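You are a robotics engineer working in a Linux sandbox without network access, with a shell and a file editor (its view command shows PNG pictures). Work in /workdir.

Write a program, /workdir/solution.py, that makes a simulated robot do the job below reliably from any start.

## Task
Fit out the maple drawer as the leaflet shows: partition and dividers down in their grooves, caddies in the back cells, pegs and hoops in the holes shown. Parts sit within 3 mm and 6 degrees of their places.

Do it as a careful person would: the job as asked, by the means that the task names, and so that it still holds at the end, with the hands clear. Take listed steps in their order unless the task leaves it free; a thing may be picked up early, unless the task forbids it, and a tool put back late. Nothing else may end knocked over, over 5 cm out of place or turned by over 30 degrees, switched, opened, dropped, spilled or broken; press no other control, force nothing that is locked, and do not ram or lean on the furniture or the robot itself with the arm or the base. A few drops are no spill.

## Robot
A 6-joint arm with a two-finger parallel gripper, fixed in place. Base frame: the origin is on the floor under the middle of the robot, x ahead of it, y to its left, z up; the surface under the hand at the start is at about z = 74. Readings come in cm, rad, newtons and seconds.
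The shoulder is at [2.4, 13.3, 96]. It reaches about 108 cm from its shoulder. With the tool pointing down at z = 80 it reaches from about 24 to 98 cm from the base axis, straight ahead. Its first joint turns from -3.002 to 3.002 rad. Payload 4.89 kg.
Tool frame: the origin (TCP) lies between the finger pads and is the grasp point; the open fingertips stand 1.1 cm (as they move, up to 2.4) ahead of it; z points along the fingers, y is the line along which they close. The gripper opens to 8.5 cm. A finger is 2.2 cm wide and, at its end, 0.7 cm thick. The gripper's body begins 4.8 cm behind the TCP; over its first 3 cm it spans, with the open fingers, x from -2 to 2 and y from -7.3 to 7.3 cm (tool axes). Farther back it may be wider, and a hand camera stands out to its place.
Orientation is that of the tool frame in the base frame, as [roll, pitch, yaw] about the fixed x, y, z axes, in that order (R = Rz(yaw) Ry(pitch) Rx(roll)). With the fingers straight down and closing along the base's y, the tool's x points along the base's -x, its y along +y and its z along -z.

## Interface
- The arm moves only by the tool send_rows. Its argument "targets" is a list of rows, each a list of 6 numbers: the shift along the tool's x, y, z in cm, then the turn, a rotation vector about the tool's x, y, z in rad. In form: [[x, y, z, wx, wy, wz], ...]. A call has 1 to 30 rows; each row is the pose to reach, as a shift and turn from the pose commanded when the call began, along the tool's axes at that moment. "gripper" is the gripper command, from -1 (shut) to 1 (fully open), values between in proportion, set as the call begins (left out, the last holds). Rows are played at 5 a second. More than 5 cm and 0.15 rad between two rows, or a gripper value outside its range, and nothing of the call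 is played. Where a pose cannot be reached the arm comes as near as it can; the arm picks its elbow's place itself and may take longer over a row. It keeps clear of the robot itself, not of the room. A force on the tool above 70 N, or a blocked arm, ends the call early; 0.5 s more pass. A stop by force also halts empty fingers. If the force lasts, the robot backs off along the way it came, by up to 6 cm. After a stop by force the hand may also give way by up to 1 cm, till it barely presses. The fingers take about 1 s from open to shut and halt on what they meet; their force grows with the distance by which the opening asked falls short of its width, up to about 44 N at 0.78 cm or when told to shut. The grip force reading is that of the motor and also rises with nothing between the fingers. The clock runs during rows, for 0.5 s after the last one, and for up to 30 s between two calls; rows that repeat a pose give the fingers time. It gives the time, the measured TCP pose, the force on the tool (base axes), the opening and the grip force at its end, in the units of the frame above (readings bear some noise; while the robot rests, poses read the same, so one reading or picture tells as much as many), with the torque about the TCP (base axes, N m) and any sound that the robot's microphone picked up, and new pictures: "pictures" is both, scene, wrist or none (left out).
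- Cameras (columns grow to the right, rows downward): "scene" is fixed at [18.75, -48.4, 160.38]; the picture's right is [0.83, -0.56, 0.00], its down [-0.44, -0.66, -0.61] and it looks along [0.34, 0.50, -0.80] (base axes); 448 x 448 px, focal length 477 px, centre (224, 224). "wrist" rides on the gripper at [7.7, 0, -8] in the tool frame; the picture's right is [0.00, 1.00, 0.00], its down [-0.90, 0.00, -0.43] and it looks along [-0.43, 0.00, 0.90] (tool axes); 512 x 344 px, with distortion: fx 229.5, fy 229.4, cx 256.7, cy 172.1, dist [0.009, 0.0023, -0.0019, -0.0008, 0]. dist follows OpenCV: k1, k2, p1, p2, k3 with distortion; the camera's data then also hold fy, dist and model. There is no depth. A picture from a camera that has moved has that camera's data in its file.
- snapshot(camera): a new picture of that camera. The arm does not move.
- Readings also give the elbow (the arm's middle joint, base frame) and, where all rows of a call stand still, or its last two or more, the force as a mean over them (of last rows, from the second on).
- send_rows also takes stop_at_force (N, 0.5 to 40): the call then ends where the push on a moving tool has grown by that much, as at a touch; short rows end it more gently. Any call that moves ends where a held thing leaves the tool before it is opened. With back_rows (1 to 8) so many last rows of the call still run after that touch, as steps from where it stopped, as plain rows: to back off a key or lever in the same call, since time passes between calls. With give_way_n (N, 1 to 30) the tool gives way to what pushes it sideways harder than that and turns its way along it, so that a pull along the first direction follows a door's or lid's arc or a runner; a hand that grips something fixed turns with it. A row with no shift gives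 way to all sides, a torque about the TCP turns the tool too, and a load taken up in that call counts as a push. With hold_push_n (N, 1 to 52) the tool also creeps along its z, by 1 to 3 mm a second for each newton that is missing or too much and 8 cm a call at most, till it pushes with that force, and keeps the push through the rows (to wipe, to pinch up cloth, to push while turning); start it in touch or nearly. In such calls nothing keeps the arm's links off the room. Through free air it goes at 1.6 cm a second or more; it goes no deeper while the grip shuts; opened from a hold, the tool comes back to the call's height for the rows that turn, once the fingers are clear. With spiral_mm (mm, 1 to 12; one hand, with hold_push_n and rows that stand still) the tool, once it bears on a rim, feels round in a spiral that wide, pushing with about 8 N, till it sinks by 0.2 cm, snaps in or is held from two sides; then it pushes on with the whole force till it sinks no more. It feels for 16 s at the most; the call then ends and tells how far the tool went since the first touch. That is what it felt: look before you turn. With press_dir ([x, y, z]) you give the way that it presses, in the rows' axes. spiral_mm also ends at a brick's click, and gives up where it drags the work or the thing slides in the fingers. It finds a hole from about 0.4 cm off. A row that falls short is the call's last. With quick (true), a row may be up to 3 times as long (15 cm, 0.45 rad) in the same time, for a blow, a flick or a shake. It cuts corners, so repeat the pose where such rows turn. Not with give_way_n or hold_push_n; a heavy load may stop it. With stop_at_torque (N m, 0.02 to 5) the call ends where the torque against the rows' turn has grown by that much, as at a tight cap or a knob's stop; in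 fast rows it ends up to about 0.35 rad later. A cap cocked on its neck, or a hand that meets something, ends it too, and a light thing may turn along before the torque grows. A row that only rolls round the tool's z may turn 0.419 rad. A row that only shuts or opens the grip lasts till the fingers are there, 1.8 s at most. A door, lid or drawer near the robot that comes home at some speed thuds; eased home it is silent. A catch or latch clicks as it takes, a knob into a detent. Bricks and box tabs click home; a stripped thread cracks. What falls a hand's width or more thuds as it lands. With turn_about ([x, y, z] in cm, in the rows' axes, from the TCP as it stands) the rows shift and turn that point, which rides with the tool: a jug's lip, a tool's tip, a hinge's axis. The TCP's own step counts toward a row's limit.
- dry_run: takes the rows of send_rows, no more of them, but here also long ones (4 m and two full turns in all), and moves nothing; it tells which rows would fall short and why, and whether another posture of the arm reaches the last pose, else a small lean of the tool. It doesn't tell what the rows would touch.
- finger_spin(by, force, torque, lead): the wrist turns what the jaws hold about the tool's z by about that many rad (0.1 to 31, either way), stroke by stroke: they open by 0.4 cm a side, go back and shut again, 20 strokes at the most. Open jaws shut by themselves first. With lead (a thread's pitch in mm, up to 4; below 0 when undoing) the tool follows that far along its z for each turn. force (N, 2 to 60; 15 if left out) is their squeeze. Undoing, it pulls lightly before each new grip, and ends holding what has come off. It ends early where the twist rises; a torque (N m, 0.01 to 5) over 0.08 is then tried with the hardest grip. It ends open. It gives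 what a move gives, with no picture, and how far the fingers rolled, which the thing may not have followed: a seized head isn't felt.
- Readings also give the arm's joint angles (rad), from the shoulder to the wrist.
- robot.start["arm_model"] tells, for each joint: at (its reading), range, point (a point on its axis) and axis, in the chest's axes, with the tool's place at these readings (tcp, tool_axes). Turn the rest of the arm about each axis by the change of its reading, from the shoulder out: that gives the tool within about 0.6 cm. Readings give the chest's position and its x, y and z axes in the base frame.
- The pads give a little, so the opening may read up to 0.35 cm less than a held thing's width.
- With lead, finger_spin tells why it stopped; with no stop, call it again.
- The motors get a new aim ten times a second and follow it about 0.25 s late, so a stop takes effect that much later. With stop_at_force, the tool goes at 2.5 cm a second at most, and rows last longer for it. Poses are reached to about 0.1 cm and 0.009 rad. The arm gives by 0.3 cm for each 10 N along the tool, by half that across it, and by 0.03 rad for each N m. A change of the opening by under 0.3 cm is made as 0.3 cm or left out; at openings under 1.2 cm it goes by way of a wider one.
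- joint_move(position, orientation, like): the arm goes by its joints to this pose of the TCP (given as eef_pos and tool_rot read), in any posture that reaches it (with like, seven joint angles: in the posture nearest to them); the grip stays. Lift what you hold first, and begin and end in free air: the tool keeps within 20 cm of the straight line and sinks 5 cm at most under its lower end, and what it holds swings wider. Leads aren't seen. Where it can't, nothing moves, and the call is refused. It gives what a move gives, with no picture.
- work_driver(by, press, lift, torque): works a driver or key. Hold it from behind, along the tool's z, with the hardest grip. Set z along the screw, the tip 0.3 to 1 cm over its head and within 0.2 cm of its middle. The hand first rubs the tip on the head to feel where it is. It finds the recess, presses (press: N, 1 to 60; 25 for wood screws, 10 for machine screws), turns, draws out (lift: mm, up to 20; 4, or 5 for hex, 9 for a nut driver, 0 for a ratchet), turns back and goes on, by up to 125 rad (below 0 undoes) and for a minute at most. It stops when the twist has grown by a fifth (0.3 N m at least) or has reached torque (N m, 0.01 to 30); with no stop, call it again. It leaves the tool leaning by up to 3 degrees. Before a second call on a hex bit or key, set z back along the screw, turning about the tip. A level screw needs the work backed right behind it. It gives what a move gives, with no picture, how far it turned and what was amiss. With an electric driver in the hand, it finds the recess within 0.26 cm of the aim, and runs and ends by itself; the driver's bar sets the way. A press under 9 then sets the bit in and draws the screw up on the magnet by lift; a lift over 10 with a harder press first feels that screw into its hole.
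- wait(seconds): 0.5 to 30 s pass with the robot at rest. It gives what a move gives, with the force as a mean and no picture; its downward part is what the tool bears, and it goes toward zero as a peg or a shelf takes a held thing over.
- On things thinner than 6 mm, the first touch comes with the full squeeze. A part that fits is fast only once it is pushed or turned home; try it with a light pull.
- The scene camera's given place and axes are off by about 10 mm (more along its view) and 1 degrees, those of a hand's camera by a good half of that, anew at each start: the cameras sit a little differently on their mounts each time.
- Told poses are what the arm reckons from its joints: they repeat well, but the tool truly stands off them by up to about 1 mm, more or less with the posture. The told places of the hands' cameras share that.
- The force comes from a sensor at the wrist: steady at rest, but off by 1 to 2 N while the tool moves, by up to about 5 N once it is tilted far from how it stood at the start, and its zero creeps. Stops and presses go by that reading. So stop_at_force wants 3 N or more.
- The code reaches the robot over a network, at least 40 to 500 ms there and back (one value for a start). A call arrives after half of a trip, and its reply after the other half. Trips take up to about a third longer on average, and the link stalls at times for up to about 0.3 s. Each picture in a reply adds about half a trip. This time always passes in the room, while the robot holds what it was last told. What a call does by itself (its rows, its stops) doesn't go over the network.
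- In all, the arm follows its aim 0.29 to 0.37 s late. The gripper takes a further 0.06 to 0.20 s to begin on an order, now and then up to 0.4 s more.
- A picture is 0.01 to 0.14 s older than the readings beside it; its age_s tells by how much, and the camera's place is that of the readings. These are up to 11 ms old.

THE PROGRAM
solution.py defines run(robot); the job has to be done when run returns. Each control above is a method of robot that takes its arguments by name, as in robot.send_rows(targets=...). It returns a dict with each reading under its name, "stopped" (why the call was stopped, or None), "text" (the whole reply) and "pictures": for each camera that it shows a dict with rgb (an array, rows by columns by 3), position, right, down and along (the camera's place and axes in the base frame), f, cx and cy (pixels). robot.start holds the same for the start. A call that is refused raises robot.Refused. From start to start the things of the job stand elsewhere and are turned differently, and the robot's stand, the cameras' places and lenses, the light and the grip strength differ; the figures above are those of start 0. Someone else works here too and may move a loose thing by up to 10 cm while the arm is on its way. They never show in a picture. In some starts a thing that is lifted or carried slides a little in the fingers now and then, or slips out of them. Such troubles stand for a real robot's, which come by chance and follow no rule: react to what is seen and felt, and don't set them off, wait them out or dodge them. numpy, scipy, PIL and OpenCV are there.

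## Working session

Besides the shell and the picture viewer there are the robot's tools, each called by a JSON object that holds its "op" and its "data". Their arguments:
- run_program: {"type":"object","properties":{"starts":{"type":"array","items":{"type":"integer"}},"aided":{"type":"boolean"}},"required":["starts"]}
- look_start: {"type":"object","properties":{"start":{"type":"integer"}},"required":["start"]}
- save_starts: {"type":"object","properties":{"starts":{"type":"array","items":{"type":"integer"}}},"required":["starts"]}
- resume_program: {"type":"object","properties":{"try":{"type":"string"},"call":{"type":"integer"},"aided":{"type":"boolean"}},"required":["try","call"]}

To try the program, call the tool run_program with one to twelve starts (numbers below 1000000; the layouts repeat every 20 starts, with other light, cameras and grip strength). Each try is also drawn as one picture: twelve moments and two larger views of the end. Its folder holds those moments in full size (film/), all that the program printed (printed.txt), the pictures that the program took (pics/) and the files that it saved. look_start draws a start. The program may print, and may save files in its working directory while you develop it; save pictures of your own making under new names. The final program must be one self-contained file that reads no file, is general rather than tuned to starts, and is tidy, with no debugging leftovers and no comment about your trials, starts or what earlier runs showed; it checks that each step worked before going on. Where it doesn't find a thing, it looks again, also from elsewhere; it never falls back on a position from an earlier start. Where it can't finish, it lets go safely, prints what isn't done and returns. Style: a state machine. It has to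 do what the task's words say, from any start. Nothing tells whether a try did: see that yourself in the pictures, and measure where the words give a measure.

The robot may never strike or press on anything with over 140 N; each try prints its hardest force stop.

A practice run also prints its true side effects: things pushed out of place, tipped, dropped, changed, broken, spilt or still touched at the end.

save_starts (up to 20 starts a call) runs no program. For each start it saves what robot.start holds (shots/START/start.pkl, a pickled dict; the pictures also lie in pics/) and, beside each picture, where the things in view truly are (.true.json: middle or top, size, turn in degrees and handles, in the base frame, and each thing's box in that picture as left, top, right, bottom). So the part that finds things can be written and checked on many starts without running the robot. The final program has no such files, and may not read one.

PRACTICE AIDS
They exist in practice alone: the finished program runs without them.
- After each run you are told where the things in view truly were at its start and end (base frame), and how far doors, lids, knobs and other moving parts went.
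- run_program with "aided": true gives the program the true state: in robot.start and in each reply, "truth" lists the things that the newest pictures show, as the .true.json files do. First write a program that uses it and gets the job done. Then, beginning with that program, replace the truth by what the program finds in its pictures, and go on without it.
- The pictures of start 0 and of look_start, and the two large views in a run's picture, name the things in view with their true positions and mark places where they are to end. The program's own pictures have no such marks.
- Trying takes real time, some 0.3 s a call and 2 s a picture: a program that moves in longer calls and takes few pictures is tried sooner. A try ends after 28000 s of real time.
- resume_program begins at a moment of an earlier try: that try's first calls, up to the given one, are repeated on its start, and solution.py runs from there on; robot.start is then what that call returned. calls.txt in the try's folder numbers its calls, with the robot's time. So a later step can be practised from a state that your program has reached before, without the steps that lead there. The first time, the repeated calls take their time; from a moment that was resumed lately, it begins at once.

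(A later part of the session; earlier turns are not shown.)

```bash
cd /workdir; ls; ls dev; cat dev/mk.sh; cat dev/set_s.py; cat dev/drop.py; cat dev/ev.sh; wc -l src/*
```

```text
dev
log.txt
pics
runs
shots
solution.py
src
start0
a1.py
a2.py
a3.py
a4.py
a5.py
a6.py
a7.py
base.py
base2.py
build.sh
c0.npy
c1.py
c2.py
c3.py
c4.py
cache
cal0.py
cal_007.pkl
cal_008_start28.pkl
cal_008_start29.pkl
cal_008_start30.pkl
cal_008_start31.pkl
cal_008_start32.pkl
cal_008_start33.pkl
cal_008_start34.pkl
cal_008_start35.pkl
cal_008_start36.pkl
cal_008_start37.pkl
cal_008_start38.pkl
cal_008_start39.pkl
cal_s40.pkl
cal_s41.pkl
cal_s42.pkl
cal_s43.pkl
cal_s44.pkl
cal_s45.pkl
cal_s46.pkl
cal_s47.pkl
cal_s48.pkl
cal_s49.pkl
cal_s50.pkl
cal_s51.pkl
cal_s52.pkl
cal_s53.pkl
cal_s54.pkl
cal_s55.pkl
cal_s56.pkl
cal_s57.pkl
cal_s58.pkl
cal_s59.pkl
col.py
cols.pkl
d1.py
d2.py
d3.py
d4.py
d5.py
d6.py
d7.py
d8.py
data.py
devlog.py
drop.py
e1.py
e2.py
e3.py
e4.py
ed.py
ev.sh
exp1.py
exp2.py
exp3.py
fake.py
fs.py
g1.py
g2.py
g3.py
geo.py
held.pkl
kin.py
kinds.py
lg.sh
lib.py
m1.py
m2.py
m3.py
m4.py
m5.py
m6.py
m_a.png
m_b.png
mk.sh
mont.py
o.txt
o1.txt
o2.txt
o3.txt
rec.py
rp.py
s1.py
s2.py
s3.py
set_all.py
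set_b.py
set_s.py
show.py
showc.py
sim.py
src_013
src_015
src_019
src_020
src_021
sum1.py
sv.py
t.png
t1.png
t1.py
t10.py
t11.py
t12.py
t13.py
t14.py
t15.py
t15a.txt
t15b.txt
t16.py
t17.py
t18.py
t19.py
t2.png
t2.py
t3.png
t3.py
t4.png
t4.py
t5.py
t6.py
t7.py
t8.py
t9.py
tail.py
u1.py
u10.py
u11.py
u12.py
u13.py
u14.py
u2.py
u3.py
u4.py
u5.py
u6.py
u7.py
u8.py
u9.py
v1.py
v10.py
v2.py
v3.py
v4.py
v5.py
v6.py
v7.py
v8.py
v9.py
vw.py
w.py
w_40.pkl
w_41.pkl
w_42.pkl
w_43.pkl
w_44.pkl
w_45.pkl
w_46.pkl
w_47.pkl
w_48.pkl
w_49.pkl
w_a.png
w_b.png
#!/bin/bash
# mk.sh dev|final [extra dev files]
cd /workdir; F="src/a_base.py src/b_arm.py src/b2_shapes.py src/c_camera.py src/d_fit.py src/e_drawer.py src/f_search.py src/g_world.py src/h_plan.py src/i_job.py"
m=$1; shift
if [ $m = dev ]; then cat $F dev/devlog.py "$@" dev/tail.py > solution.py; else cat $F | grep -v '#dev$' > solution.py; fi
python -c "compile(open('solution.py').read(),'s','exec')"; wc -l solution.py
DROP_SETS = [[5, 6, 7], [8, 9], [10], [11, 12], [13, 14]]


# ---- development only: let parts fall on the way, and go on with the next slot when stuck
DROP_RANDOM = np.random.default_rng()
DROPS = {int(DROP_RANDOM.choice(c)) for c in DROP_SETS}
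ONLY = globals().get("ONLY")
_travel = Job.travel
def travel(self, end, width=None):
    n = SLOTS.index(self.slot) if self.slot else None
    if self.hold and n in DROPS and self.robot.tag == "carry":
        DROPS.remove(n)
        a, b = self.planner.route(end, self.part)
        up, on = self.arm.between(self.arm.aim, a, 4.5, 0.13), self.arm.between(a, b, 4.5, 0.13)
        k = len(up) + (0 if DROP_RANDOM.uniform() < 0.25 else DROP_RANDOM.integers(1, len(on) + 2))
        rows = up + [a] + on + [b] * 4
        self.arm.play(rows[:min(k, 26)])
        self.arm.play(rows[k:k + 2], gripper=float(np.interp(self.arm.width + 0.7, JAW_WIDTHS, JAW_ORDERS)))
        self.arm.jaws(0)
        log("   DROPPED", self.slot.name, self.arm.pose.p, k - len(up), len(on))
        return False
    return _travel(self, end, width)
Job.travel = travel
def skip(self, slot):
    ghost = Part(slot.kind, Frame([0, 0, -500])); ghost.slot = slot; ghost.ghost = True
    self.world.parts.append(ghost); STOCK[slot.kind] += 1
def run_on(self):
    state = self.survey
    while state:
        try:
            self.robot.tag = state.__name__; log("%6.1f" % self.arm.reply["clock"], state.__name__, self.slot.name if self.slot else "", self.arm.pose.p, "w", self.arm.width)
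            first = state.__name__ == "survey"
            state = state()
            if first and ONLY:
                for n, slot in enumerate(SLOTS):
                    if n not in ONLY: skip(self, slot)
        except Stuck as trouble:
            self.give_up(trouble)
            if not self.slot or not self.world.empty_slots(): return
            print("skipped", SLOTS.index(self.slot)); skip(self, self.slot)
            for part in self.world.parts:
                if part.kind is self.slot.kind and not part.slot and (part is self.part or part.askew): part.slot = Slot(None, None, ""); part.ghost = True
            state = self.choose
Job.run = run_on
_confirm = World.confirm
World.confirm = lambda self, part, views: hasattr(part, "ghost") or _confirm(self, part, views)
_count = Job.count
Job.count = lambda self, what, most: _count(self, what, 8 if what.startswith("find a ") else most)
#!/bin/bash
# ev.sh BATCH: unusual events per start
for d in /workdir/runs/$1_*; do echo "== $(basename $d)"; awk '/^ *[0-9]+\.[0-9] /{t=$1; st=$2; nm=$3; if(st=="search"||st=="shove"||st=="set_aside"||st=="straighten"||st=="reorient") printf "%d:%s(%s) ",t,st,nm} /LOSE/{printf "[LOSE in %s%s] ",st,($0~/left the tool/?" slip":"")} /GIVE UP/{printf "GIVEUP "} /DROPPED/{printf "DROP "} END{print ""}' $d/log.txt; done
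   106 src/a_base.py
   210 src/b2_shapes.py
   122 src/b_arm.py
   117 src/c_camera.py
    75 src/d_fit.py
    82 src/e_drawer.py
   182 src/f_search.py
   444 src/g_world.py
   288 src/h_plan.py
   414 src/i_job.py
  2040 total
```

{"op": "run_program", "data": {"starts": [142,143,144,145,146,147,148,149], "aided": true}}

```text
start 142: the program ran to its end; ended at 3733 s after 1572 calls; force stops 1, the hardest at 70 N; side effects: none; picture: runs/021_start142/film.png
truly, at the start (base frame, cm): maple drawer box middle [60.3, 9.6, 78.3], turned -90.0 degrees; grooved partition middle [62.5, 36.1, 77.8], turned 0.0 degrees; long divider middle [62.5, 40.3, 77.6], turned 0.0 degrees; cross divider middle [62.5, 48.7, 77.6], turned 0.0 degrees; long divider middle [62.5, 44.5, 77.6], turned 0.0 degrees; cross divider middle [62.5, 52.9, 77.6], turned 0.0 degrees; plate peg middle [42.7, -15.8, 77.7], turned 75.0 degrees; plate peg middle [46.9, -29.3, 77.7], turned -120.0 degrees; plate peg middle [76.2, -39.3, 77.7], turned -167.0 degrees; plate peg middle [87.6, -21.7, 77.7], turned -166.0 degrees; lid hoop middle [66.0, -24.0, 79.1], turned -90.0 degrees; lid hoop middle [71.0, -24.0, 79.1], turned -90.0 degrees; lid hoop middle [76.0, -24.0, 79.1], turned -90.0 degrees; lift-out caddy middle [51.1, -18.1, 77.7], turned 67.0 degrees; lift-out caddy middle [65.8, -42.2, 77.7], turned -3.0 degrees; lift-out caddy middle [51.1, -40.8, 77.7], turned -3.0 degrees
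truly, at the end (base frame, cm): maple drawer box middle [61.8, 13.3, 78.3], turned -92.0 degrees; grooved partition middle [63.7, 12.8, 78.2], turned -2.0 degrees; long divider middle [63.9, 19.6, 78.0], turned -2.0 degrees; cross divider middle [59.6, 23.0, 78.0], turned -92.0 degrees; long divider middle [64.1, 26.0, 78.0], turned 178.0 degrees; cross divider middle [68.4, 22.7, 78.0], turned -92.0 degrees; plate peg middle [61.3, 10.9, 78.9], turned 94.0 degrees; plate peg middle [61.3, 1.0, 79.0], turned -122.0 degrees; plate peg middle [53.6, 9.9, 79.0], turned -136.0 degrees; plate peg middle [53.3, 1.3, 79.0], turned -66.0 degrees; lid hoop middle [65.4, 3.1, 79.8], turned 88.0 degrees; lid hoop middle [69.4, 3.0, 79.8], turned -92.0 degrees; lid hoop middle [74.6, -19.0, 75.8], turned -59.0 degrees; lift-out caddy middle [72.6, 16.0, 78.9], turned 88.0 degrees; lift-out caddy middle [72.8, 22.7, 78.9], turned 88.0 degrees; lift-out caddy middle [73.0, 29.3, 78.9], turned -92.0 degrees
Stopped: could not get the hoop down into its place. Not in place: 1 x caddy, 3 x hoop, 4 x peg
skipped 8
Stopped: could not get the long divider down into its place. Not in place: 1 x long divider, 2 x cross divider, 2 x caddy, 2 x hoop, 4 x peg
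skipped 2
Stopped: could not find a peg that can be taken. Not in place: 1 x cross divider, 2 x caddy, 2 x hoop, 4 x peg
skipped 11
Stopped: could not find a long divider that can be taken. Not in place: 1 x long divider, 1 x caddy
skipped 1
Traceback (most recent call last):
  File "solution.py", line 2133, in run
    _run(Recorder(robot))
    ~~~~^^^^^^^^^^^^^^^^^
  File "solution.py", line 2040, in run
    Job(robot).run()
    ~~~~~~~~~~~~~~^^
  File "solution.py", line 2094, in run_on
    state = state()
  File "solution.py", line 1793, in choose
    self.slot = ([world.next_slot(part) for part in loose if world.in_drawer(part)] + world.empty_slots())[0]
                  ~~~~~~~~~~~~~~~^^^^^^
  File "solution.py", line 1133, in next_slot
    return part.slot or next(slot for slot in self.empty_slots() if slot.kind is part.kind)
                        ~~~~^^^^^^^^^^^^^^^^^^^^^^^^^^^^^^^^^^^^^^^^^^^^^^^^^^^^^^^^^^^^^^^
StopIteration

start 143: the program ran to its end; ended at 1539 s after 610 calls; force stops 0; side effects: none; picture: runs/021_start143/film.png
truly, at the start (base frame, cm): maple drawer box middle [54.6, 9.4, 78.3], turned -90.0 degrees; grooved partition middle [57.5, 36.1, 77.8], turned 0.0 degrees; long divider middle [57.5, 40.3, 77.6], turned 0.0 degrees; cross divider middle [57.5, 48.7, 77.6], turned 0.0 degrees; long divider middle [57.5, 44.5, 77.6], turned 0.0 degrees; cross divider middle [57.5, 52.9, 77.6], turned 0.0 degrees; plate peg middle [78.1, -9.4, 77.7], turned 46.0 degrees; plate peg middle [50.9, -36.0, 77.7], turned 10.0 degrees; plate peg middle [40.2, -35.4, 77.7], turned 47.0 degrees; plate peg middle [74.4, -4.7, 77.7], turned -41.0 degrees; lid hoop middle [61.0, -24.0, 79.1], turned -90.0 degrees; lid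 hoop middle [66.0, -24.0, 79.1], turned -90.0 degrees; lid hoop middle [71.0, -24.0, 79.1], turned -90.0 degrees; lift-out caddy middle [47.5, -17.3, 77.7], turned -82.0 degrees; lift-out caddy middle [44.9, -26.8, 77.7], turned -168.0 degrees; lift-out caddy middle [68.6, -39.6, 77.7], turned -142.0 degrees
truly, at the end (base frame, cm): maple drawer box middle [54.6, 9.3, 78.3], turned -90.0 degrees; grooved partition middle [56.6, 8.9, 78.2], turned 0.0 degrees; long divider middle [56.5, 15.8, 78.0], turned 0.0 degrees; cross divider middle [60.9, 19.1, 78.0], turned 90.0 degrees; long divider middle [56.5, 22.2, 78.0], turned 0.0 degrees; cross divider middle [52.1, 19.0, 78.0], turned 91.0 degrees; plate peg middle [54.6, 5.7, 79.0], turned 124.0 degrees; plate peg middle [54.6, -2.9, 79.0], turned 84.0 degrees; plate peg middle [46.6, 5.7, 79.0], turned 83.0 degrees; plate peg middle [47.6, 13.1, 76.2], turned -113.0 degrees; lid hoop middle [66.6, -0.6, 79.8], turned -90.0 degrees; lid hoop middle [58.6, -0.7, 79.8], turned -90.0 degrees; lid hoop middle [62.6, -0.6, 79.8], turned 91.0 degrees; lift-out caddy middle [65.2, 12.5, 78.9], turned -90.0 degrees; lift-out caddy middle [65.2, 19.1, 78.9], turned -89.0 degrees; lift-out caddy middle [65.1, 25.5, 78.9], turned -90.0 degrees
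Stopped: could not find a peg that can be taken. Not in place: 1 x peg
skipped 14
All parts sit in their places.

start 144: the program ran to its end; ended at 713 s after 350 calls; force stops 0; side effects: dr hoop2 is still touched; picture: runs/021_start144/film.png
truly, at the start (base frame, cm): maple drawer box middle [71.6, 5.0, 78.3], turned -90.0 degrees; grooved partition middle [72.5, 31.1, 77.8], turned 0.0 degrees; long divider middle [72.5, 35.3, 77.6], turned 0.0 degrees; cross divider middle [72.5, 43.7, 77.6], turned 0.0 degrees; long divider middle [72.5, 39.5, 77.6], turned 0.0 degrees; cross divider middle [72.5, 47.9, 77.6], turned 0.0 degrees; plate peg middle [99.4, -26.5, 77.7], turned 162.0 degrees; plate peg middle [64.0, -46.9, 77.7], turned 26.0 degrees; plate peg middle [56.8, -32.5, 77.7], turned -89.0 degrees; plate peg middle [67.2, -19.5, 77.7], turned 139.0 degrees; lid hoop middle [76.0, -29.0, 79.1], turned -90.0 degrees; lid hoop middle [81.0, -29.0, 79.1], turned -90.0 degrees; lid hoop middle [86.0, -29.0, 79.1], turned -90.0 degrees; lift-out caddy middle [58.5, -24.2, 77.7], turned 103.0 degrees; lift-out caddy middle [83.0, -47.2, 77.7], turned -110.0 degrees; lift-out caddy middle [60.9, -39.5, 77.7], turned 52.0 degrees
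truly, at the end (base frame, cm): maple drawer box middle [71.6, 5.0, 78.3], turned -90.0 degrees; grooved partition middle [73.5, 4.6, 78.2], turned 0.0 degrees; long divider middle [73.5, 11.5, 78.0], turned 0.0 degrees; cross divider middle [77.9, 14.7, 78.0], turned 90.0 degrees; long divider middle [73.5, 17.9, 78.0], turned 0.0 degrees; cross divider middle [69.1, 14.7, 78.0], turned 90.0 degrees; plate peg middle [99.4, -26.5, 77.7], turned 162.0 degrees; plate peg middle [64.0, -46.9, 77.7], turned 26.0 degrees; plate peg middle [56.8, -32.5, 77.7], turned -89.0 degrees; plate peg middle [67.2, -19.5, 77.7], turned 139.0 degrees; lid hoop middle [83.5, -5.0, 79.8], turned -90.0 degrees; lid hoop middle [79.5, -5.0, 79.8], turned -90.0 degrees; lid hoop middle [63.6, -28.5, 89.9], turned -13.0 degrees; lift-out caddy middle [82.1, 8.1, 78.9], turned 90.0 degrees; lift-out caddy middle [82.0, 21.2, 78.9], turned -90.0 degrees; lift-out caddy middle [82.0, 14.7, 78.9], turned 90.0 degrees
f.planner.route(self.target.raised(self.part.kind.entry + 2.5), self.part)[1])
    ~~~~~~~~~~~^^^^^^^^^^^^^^^^^^^^^^^^^^^^^^^^^^^^^^^^^^^^^^^^^^^^^^^^^^^^^^^^^^^^^^^^^^^^^^^^^^
  File "solution.py", line 2079, in travel
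    self.arm.play(rows[k:k + 2], gripper=float(np.interp(self.arm.width + 0.7, JAW_WIDTHS, JAW_ORDERS)))
    ~~~~~~~~~~~~~^^^^^^^^^^^^^^^^^^^^^^^^^^^^^^^^^^^^^^^^^^^^^^^^^^^^^^^^^^^^^^^^^^^^^^^^^^^^^^^^^^^^^^^
  File "solution.py", line 188, in play
    self.read(self.robot.send_rows(targets=rows, **options))
              ~~~~~~~~~~~~~~~~~~~~^^^^^^^^^^^^^^^^^^^^^^^^^
  File "solution.py", line 2125, in call
    r = f(**kw)
           ~~~~~~~~~~~~^^
Refused: row 1 steps farther than a row can; nothing moved

start 145: the program ran to its end; ended at 779 s after 427 calls; force stops 0; side effects: none; picture: runs/021_start145/film.png
truly, at the start (base frame, cm): maple drawer box middle [65.6, 20.3, 78.3], turned -92.0 degrees; grooved partition middle [67.5, 46.1, 77.8], turned 0.0 degrees; long divider middle [67.5, 50.3, 77.6], turned 0.0 degrees; cross divider middle [67.5, 58.7, 77.6], turned 0.0 degrees; long divider middle [67.5, 54.5, 77.6], turned 0.0 degrees; cross divider middle [67.5, 62.9, 77.6], turned 0.0 degrees; plate peg middle [49.2, -13.6, 77.7], turned 124.0 degrees; plate peg middle [86.4, -16.0, 77.7], turned 6.0 degrees; plate peg middle [71.2, -28.6, 77.7], turned 96.0 degrees; plate peg middle [72.5, -35.3, 77.7], turned -17.0 degrees; lid hoop middle [71.0, -14.0, 79.1], turned -90.0 degrees; lid hoop middle [76.0, -14.0, 79.1], turned -90.0 degrees; lid hoop middle [81.0, -14.0, 79.1], turned -90.0 degrees; lift-out caddy middle [53.0, -6.4, 77.7], turned -96.0 degrees; lift-out caddy middle [57.0, -18.3, 77.7], turned -101.0 degrees; lift-out caddy middle [53.3, -35.1, 77.7], turned 23.0 degrees
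truly, at the end (base frame, cm): maple drawer box middle [65.6, 20.3, 78.3], turned -92.0 degrees; grooved partition middle [67.5, 19.9, 78.2], turned -2.0 degrees; long divider middle [67.7, 26.7, 78.0], turned -2.0 degrees; cross divider middle [72.2, 29.8, 78.0], turned 88.0 degrees; long divider middle [67.9, 33.1, 78.0], turned -2.0 degrees; cross divider middle [63.5, 30.1, 78.0], turned 88.0 degrees; plate peg middle [65.4, 16.8, 79.0], turned 70.0 degrees; plate peg middle [65.1, 8.1, 79.0], turned -118.0 degrees; plate peg middle [57.3, 17.0, 79.0], turned 169.0 degrees; plate peg middle [57.1, 8.4, 79.0], turned 58.0 degrees; lid hoop middle [77.1, 9.9, 79.8], turned -92.0 degrees; lid hoop middle [73.1, 10.0, 79.8], turned -92.0 degrees; lid hoop middle [69.2, 10.2, 79.8], turned -92.0 degrees; lift-out caddy middle [76.4, 23.1, 78.9], turned -92.0 degrees; lift-out caddy middle [76.5, 29.7, 78.9], turned -92.0 degrees; lift-out caddy middle [76.8, 36.1, 78.9], turned 88.0 degrees
All parts sit in their places.

start 146: the program ran to its end; ended at 2296 s after 884 calls; force stops 0; side effects: dr hoop2 on the floor; picture: runs/021_start146/film.png
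truly, at the start (base frame, cm): maple drawer box middle [59.4, 9.5, 78.3], turned -90.0 degrees; grooved partition middle [57.5, 36.1, 77.8], turned 0.0 degrees; long divider middle [57.5, 40.3, 77.6], turned 0.0 degrees; cross divider middle [57.5, 48.7, 77.6], turned 0.0 degrees; long divider middle [57.5, 44.5, 77.6], turned 0.0 degrees; cross divider middle [57.5, 52.9, 77.6], turned 0.0 degrees; plate peg middle [78.8, -14.7, 77.7], turned -10.0 degrees; plate peg middle [38.1, -23.6, 77.7], turned -32.0 degrees; plate peg middle [39.8, -38.7, 77.7], turned -52.0 degrees; plate peg middle [83.1, -16.1, 77.7], turned 91.0 degrees; lid hoop middle [61.0, -24.0, 79.1], turned -90.0 degrees; lid hoop middle [66.0, -24.0, 79.1], turned -90.0 degrees; lid hoop middle [71.0, -24.0, 79.1], turned -90.0 degrees; lift-out caddy middle [45.0, -17.2, 77.7], turned -79.0 degrees; lift-out caddy middle [46.7, -26.7, 77.7], turned -74.0 degrees; lift-out caddy middle [47.1, -38.6, 77.7], turned 158.0 degrees
truly, at the end (base frame, cm): maple drawer box middle [59.4, 9.5, 78.3], turned -90.0 degrees; grooved partition middle [61.4, 9.1, 78.2], turned 0.0 degrees; long divider middle [61.4, 15.9, 78.0], turned -1.0 degrees; cross divider middle [65.8, 19.1, 78.0], turned 90.0 degrees; long divider middle [61.4, 22.3, 78.0], turned -1.0 degrees; cross divider middle [57.0, 19.2, 78.0], turned 90.0 degrees; plate peg middle [62.9, 0.9, 77.3], turned -34.0 degrees; plate peg middle [38.1, -23.6, 77.7], turned -32.0 degrees; plate peg middle [39.8, -38.7, 77.7], turned -52.0 degrees; plate peg middle [83.1, -16.1, 77.7], turned 91.0 degrees; lid hoop middle [67.8, 0.2, 77.0], turned 73.0 degrees; lid hoop middle [61.7, -0.7, 77.0], turned 90.0 degrees; lift-out caddy middle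 [70.0, 12.6, 78.9], turned -91.0 degrees; lift-out caddy middle [70.0, 19.1, 78.9], turned -91.0 degrees; lift-out caddy middle [70.1, 25.6, 78.9], turned 89.0 degrees; leaflet middle [94.3, 8.5, 87.3], turned -89.0 degrees
Stopped: could not find a hoop that can be taken. Not in place: 3 x hoop, 4 x peg
skipped 8
Stopped: could not find a hoop that can be taken. Not in place: 2 x hoop, 4 x peg
skipped 9
Stopped: could not find a hoop that can be taken. Not in place: 1 x hoop, 4 x peg
skipped 10
    return next(filter(None, (self.detour(part, remembered(self.asides(part))) for part in parts)), None)
  File "solution.py", line 1501, in <genexpr>
    return next(filter(None, (self.detour(part, remembered(self.asides(part))) for part in parts)), None)
                              ~~~~~~~~~~~^^^^^^^^^^^^^^^^^^^^^^^^^^^^^^^^^^^^^
  File "solution.py", line 1477, in detour
    for poses in copy.copy(asides) if grips else []:
                 ^^^^^^^^^^^^^^^^^^^^^^^^^^^^^^^^^^
  File "solution.py", line 1460, in asides
    goals, ready = self.world.goals(self.world.next_slot(part)), []
                   ~~~~~~~~~~~~~~~~^^^^^^^^^^^^^^^^^^^^^^^^^^^^
  File "solution.py", line 1144, in goals
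    return [self.drawer @ slot.pose @ way for way in slot.kind.turns]
                                                     ^^^^^^^^^^^^^^^
AttributeError: 'NoneType' object has no attribute 'turns'

start 147: the program ran to its end; ended at 1925 s after 802 calls; force stops 0; side effects: none; picture: runs/021_start147/film.png
truly, at the start (base frame, cm): maple drawer box middle [61.6, 10.0, 78.3], turned -90.0 degrees; grooved partition middle [62.5, 36.1, 77.8], turned 0.0 degrees; long divider middle [62.5, 40.3, 77.6], turned 0.0 degrees; cross divider middle [62.5, 48.7, 77.6], turned 0.0 degrees; long divider middle [62.5, 44.5, 77.6], turned 0.0 degrees; cross divider middle [62.5, 52.9, 77.6], turned 0.0 degrees; plate peg middle [71.6, -35.2, 77.7], turned -167.0 degrees; plate peg middle [88.3, -21.4, 77.7], turned -12.0 degrees; plate peg middle [82.2, -5.9, 77.7], turned -56.0 degrees; plate peg middle [81.6, -10.8, 77.7], turned 127.0 degrees; lid hoop middle [66.0, -24.0, 79.1], turned -90.0 degrees; lid hoop middle [71.0, -24.0, 79.1], turned -90.0 degrees; lid hoop middle [76.0, -24.0, 79.1], turned -90.0 degrees; lift-out caddy middle [49.6, -18.3, 77.7], turned -34.0 degrees; lift-out caddy middle [65.1, -43.2, 77.7], turned -88.0 degrees; lift-out caddy middle [47.4, -34.5, 77.7], turned 80.0 degrees
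truly, at the end (base frame, cm): maple drawer box middle [61.6, 10.0, 78.3], turned -90.0 degrees; grooved partition middle [63.6, 9.6, 78.2], turned 0.0 degrees; long divider middle [63.5, 16.5, 78.0], turned 0.0 degrees; cross divider middle [67.9, 19.7, 78.0], turned 90.0 degrees; long divider middle [63.5, 22.9, 78.0], turned 0.0 degrees; cross divider middle [59.1, 19.7, 78.0], turned 90.0 degrees; plate peg middle [53.5, 6.4, 79.0], turned -142.0 degrees; plate peg middle [73.2, -7.9, 79.4], turned 31.0 degrees; plate peg middle [61.5, 6.4, 79.0], turned -76.0 degrees; plate peg middle [61.5, -2.2, 79.0], turned 124.0 degrees; lid hoop middle [69.3, 1.6, 77.0], turned -70.0 degrees; lid hoop middle [73.5, 0.0, 79.8], turned -90.0 degrees; lid hoop middle [69.5, -0.1, 79.8], turned -90.0 degrees; lift-out caddy middle [72.2, 13.1, 78.9], turned -90.0 degrees; lift-out caddy middle [72.2, 26.2, 78.9], turned -90.0 degrees; lift-out caddy middle [72.2, 19.7, 78.9], turned 90.0 degrees
Stopped: could not get the hoop down into its place. Not in place: 3 x hoop, 4 x peg
skipped 8
Stopped: could not find a hoop that can be taken. Not in place: 1 x hoop, 4 x peg
skipped 10
Stopped: could not find a peg that can be taken. Not in place: 1 x peg
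skipped 14
All parts sit in their places.

start 148: the program ran to its end; ended at 1354 s after 661 calls; force stops 0; side effects: none; picture: runs/021_start148/film.png
truly, at the start (base frame, cm): maple drawer box middle [72.3, 5.0, 78.3], turned 90.0 degrees; grooved partition middle [72.5, 31.1, 77.8], turned 0.0 degrees; long divider middle [72.5, 35.3, 77.6], turned 0.0 degrees; cross divider middle [72.5, 43.7, 77.6], turned 0.0 degrees; long divider middle [72.5, 39.5, 77.6], turned 0.0 degrees; cross divider middle [72.5, 47.9, 77.6], turned 0.0 degrees; plate peg middle [79.2, -43.1, 77.7], turned -72.0 degrees; plate peg middle [92.2, -41.9, 77.7], turned -155.0 degrees; plate peg middle [97.2, -13.5, 77.7], turned -136.0 degrees; plate peg middle [67.8, -45.1, 77.7], turned 171.0 degrees; lid hoop middle [76.0, -29.0, 79.1], turned -90.0 degrees; lid hoop middle [81.0, -29.0, 79.1], turned -90.0 degrees; lid hoop middle [86.0, -29.0, 79.1], turned -90.0 degrees; lift-out caddy middle [59.2, -20.9, 77.7], turned -91.0 degrees; lift-out caddy middle [61.4, -30.3, 77.7], turned 89.0 degrees; lift-out caddy middle [60.8, -38.2, 77.7], turned -92.0 degrees
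truly, at the end (base frame, cm): maple drawer box middle [72.4, 5.0, 78.3], turned 90.0 degrees; grooved partition middle [70.3, 5.5, 78.2], turned -180.0 degrees; long divider middle [70.4, -1.4, 78.0], turned 0.0 degrees; cross divider middle [66.1, -4.6, 78.0], turned -89.0 degrees; long divider middle [70.5, -7.8, 78.0], turned 0.0 degrees; cross divider middle [74.9, -4.5, 78.0], turned -89.0 degrees; plate peg middle [80.4, 17.3, 79.0], turned -58.0 degrees; plate peg middle [80.4, 8.7, 79.0], turned -116.0 degrees; plate peg middle [72.5, 8.6, 79.0], turned -53.0 degrees; plate peg middle [72.4, 17.2, 79.0], turned -169.0 degrees; lid hoop middle [60.4, 15.0, 79.8], turned -90.0 degrees; lid hoop middle [64.4, 15.1, 79.8], turned -90.0 degrees; lid hoop middle [68.4, 15.0, 79.8], turned 90.0 degrees; lift-out caddy middle [61.9, 1.9, 78.9], turned -89.0 degrees; lift-out caddy middle [62.0, -4.5, 78.9], turned 91.0 degrees; lift-out caddy middle [62.0, -11.1, 78.9], turned -90.0 degrees
All parts sit in their places.

start 149: the program ran to its end; ended at 928 s after 464 calls; force stops 0; side effects: none; picture: runs/021_start149/film.png
truly, at the start (base frame, cm): maple drawer box middle [60.6, 9.6, 78.3], turned -90.0 degrees; grooved partition middle [62.5, 36.1, 77.8], turned 0.0 degrees; long divider middle [62.5, 40.3, 77.6], turned 0.0 degrees; cross divider middle [62.5, 48.7, 77.6], turned 0.0 degrees; long divider middle [62.5, 44.5, 77.6], turned 0.0 degrees; cross divider middle [62.5, 52.9, 77.6], turned 0.0 degrees; plate peg middle [83.7, -7.1, 77.7], turned 104.0 degrees; plate peg middle [63.5, -41.3, 77.7], turned -73.0 degrees; plate peg middle [58.2, -39.3, 77.7], turned -67.0 degrees; plate peg middle [74.0, -38.4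, 75.0], turned -179.0 degrees; lid hoop middle [66.0, -24.0, 79.1], turned -90.0 degrees; lid hoop middle [71.0, -24.0, 79.1], turned -90.0 degrees; lid hoop middle [76.0, -24.0, 79.1], turned -90.0 degrees; lift-out caddy middle [50.2, -16.5, 77.7], turned -90.0 degrees; lift-out caddy middle [47.9, -29.5, 77.7], turned -61.0 degrees; lift-out caddy middle [49.0, -39.0, 77.7], turned -72.0 degrees
truly, at the end (base frame, cm): maple drawer box middle [60.6, 9.6, 78.3], turned -90.0 degrees; grooved partition middle [62.5, 9.2, 78.2], turned -1.0 degrees; long divider middle [62.5, 16.1, 78.0], turned 0.0 degrees; cross divider middle [67.0, 19.3, 78.0], turned 90.0 degrees; long divider middle [62.6, 22.5, 78.0], turned 0.0 degrees; cross divider middle [58.2, 19.4, 78.0], turned 90.0 degrees; plate peg middle [60.4, 6.0, 79.0], turned 47.0 degrees; plate peg middle [52.4, -2.5, 79.0], turned -90.0 degrees; plate peg middle [60.4, -2.6, 79.0], turned 12.0 degrees; plate peg middle [52.5, 6.0, 79.0], turned 25.0 degrees; lid hoop middle [72.4, -0.6, 79.8], turned -90.0 degrees; lid hoop middle [68.4, -0.5, 79.8], turned 89.0 degrees; lid hoop middle [64.4, -0.5, 79.8], turned -90.0 degrees; lift-out caddy middle [71.2, 12.6, 78.9], turned -91.0 degrees; lift-out caddy middle [71.2, 19.2, 78.9], turned -91.0 degrees; lift-out caddy middle [71.1, 25.8, 78.9], turned 90.0 degrees
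All parts sit in their places.
```

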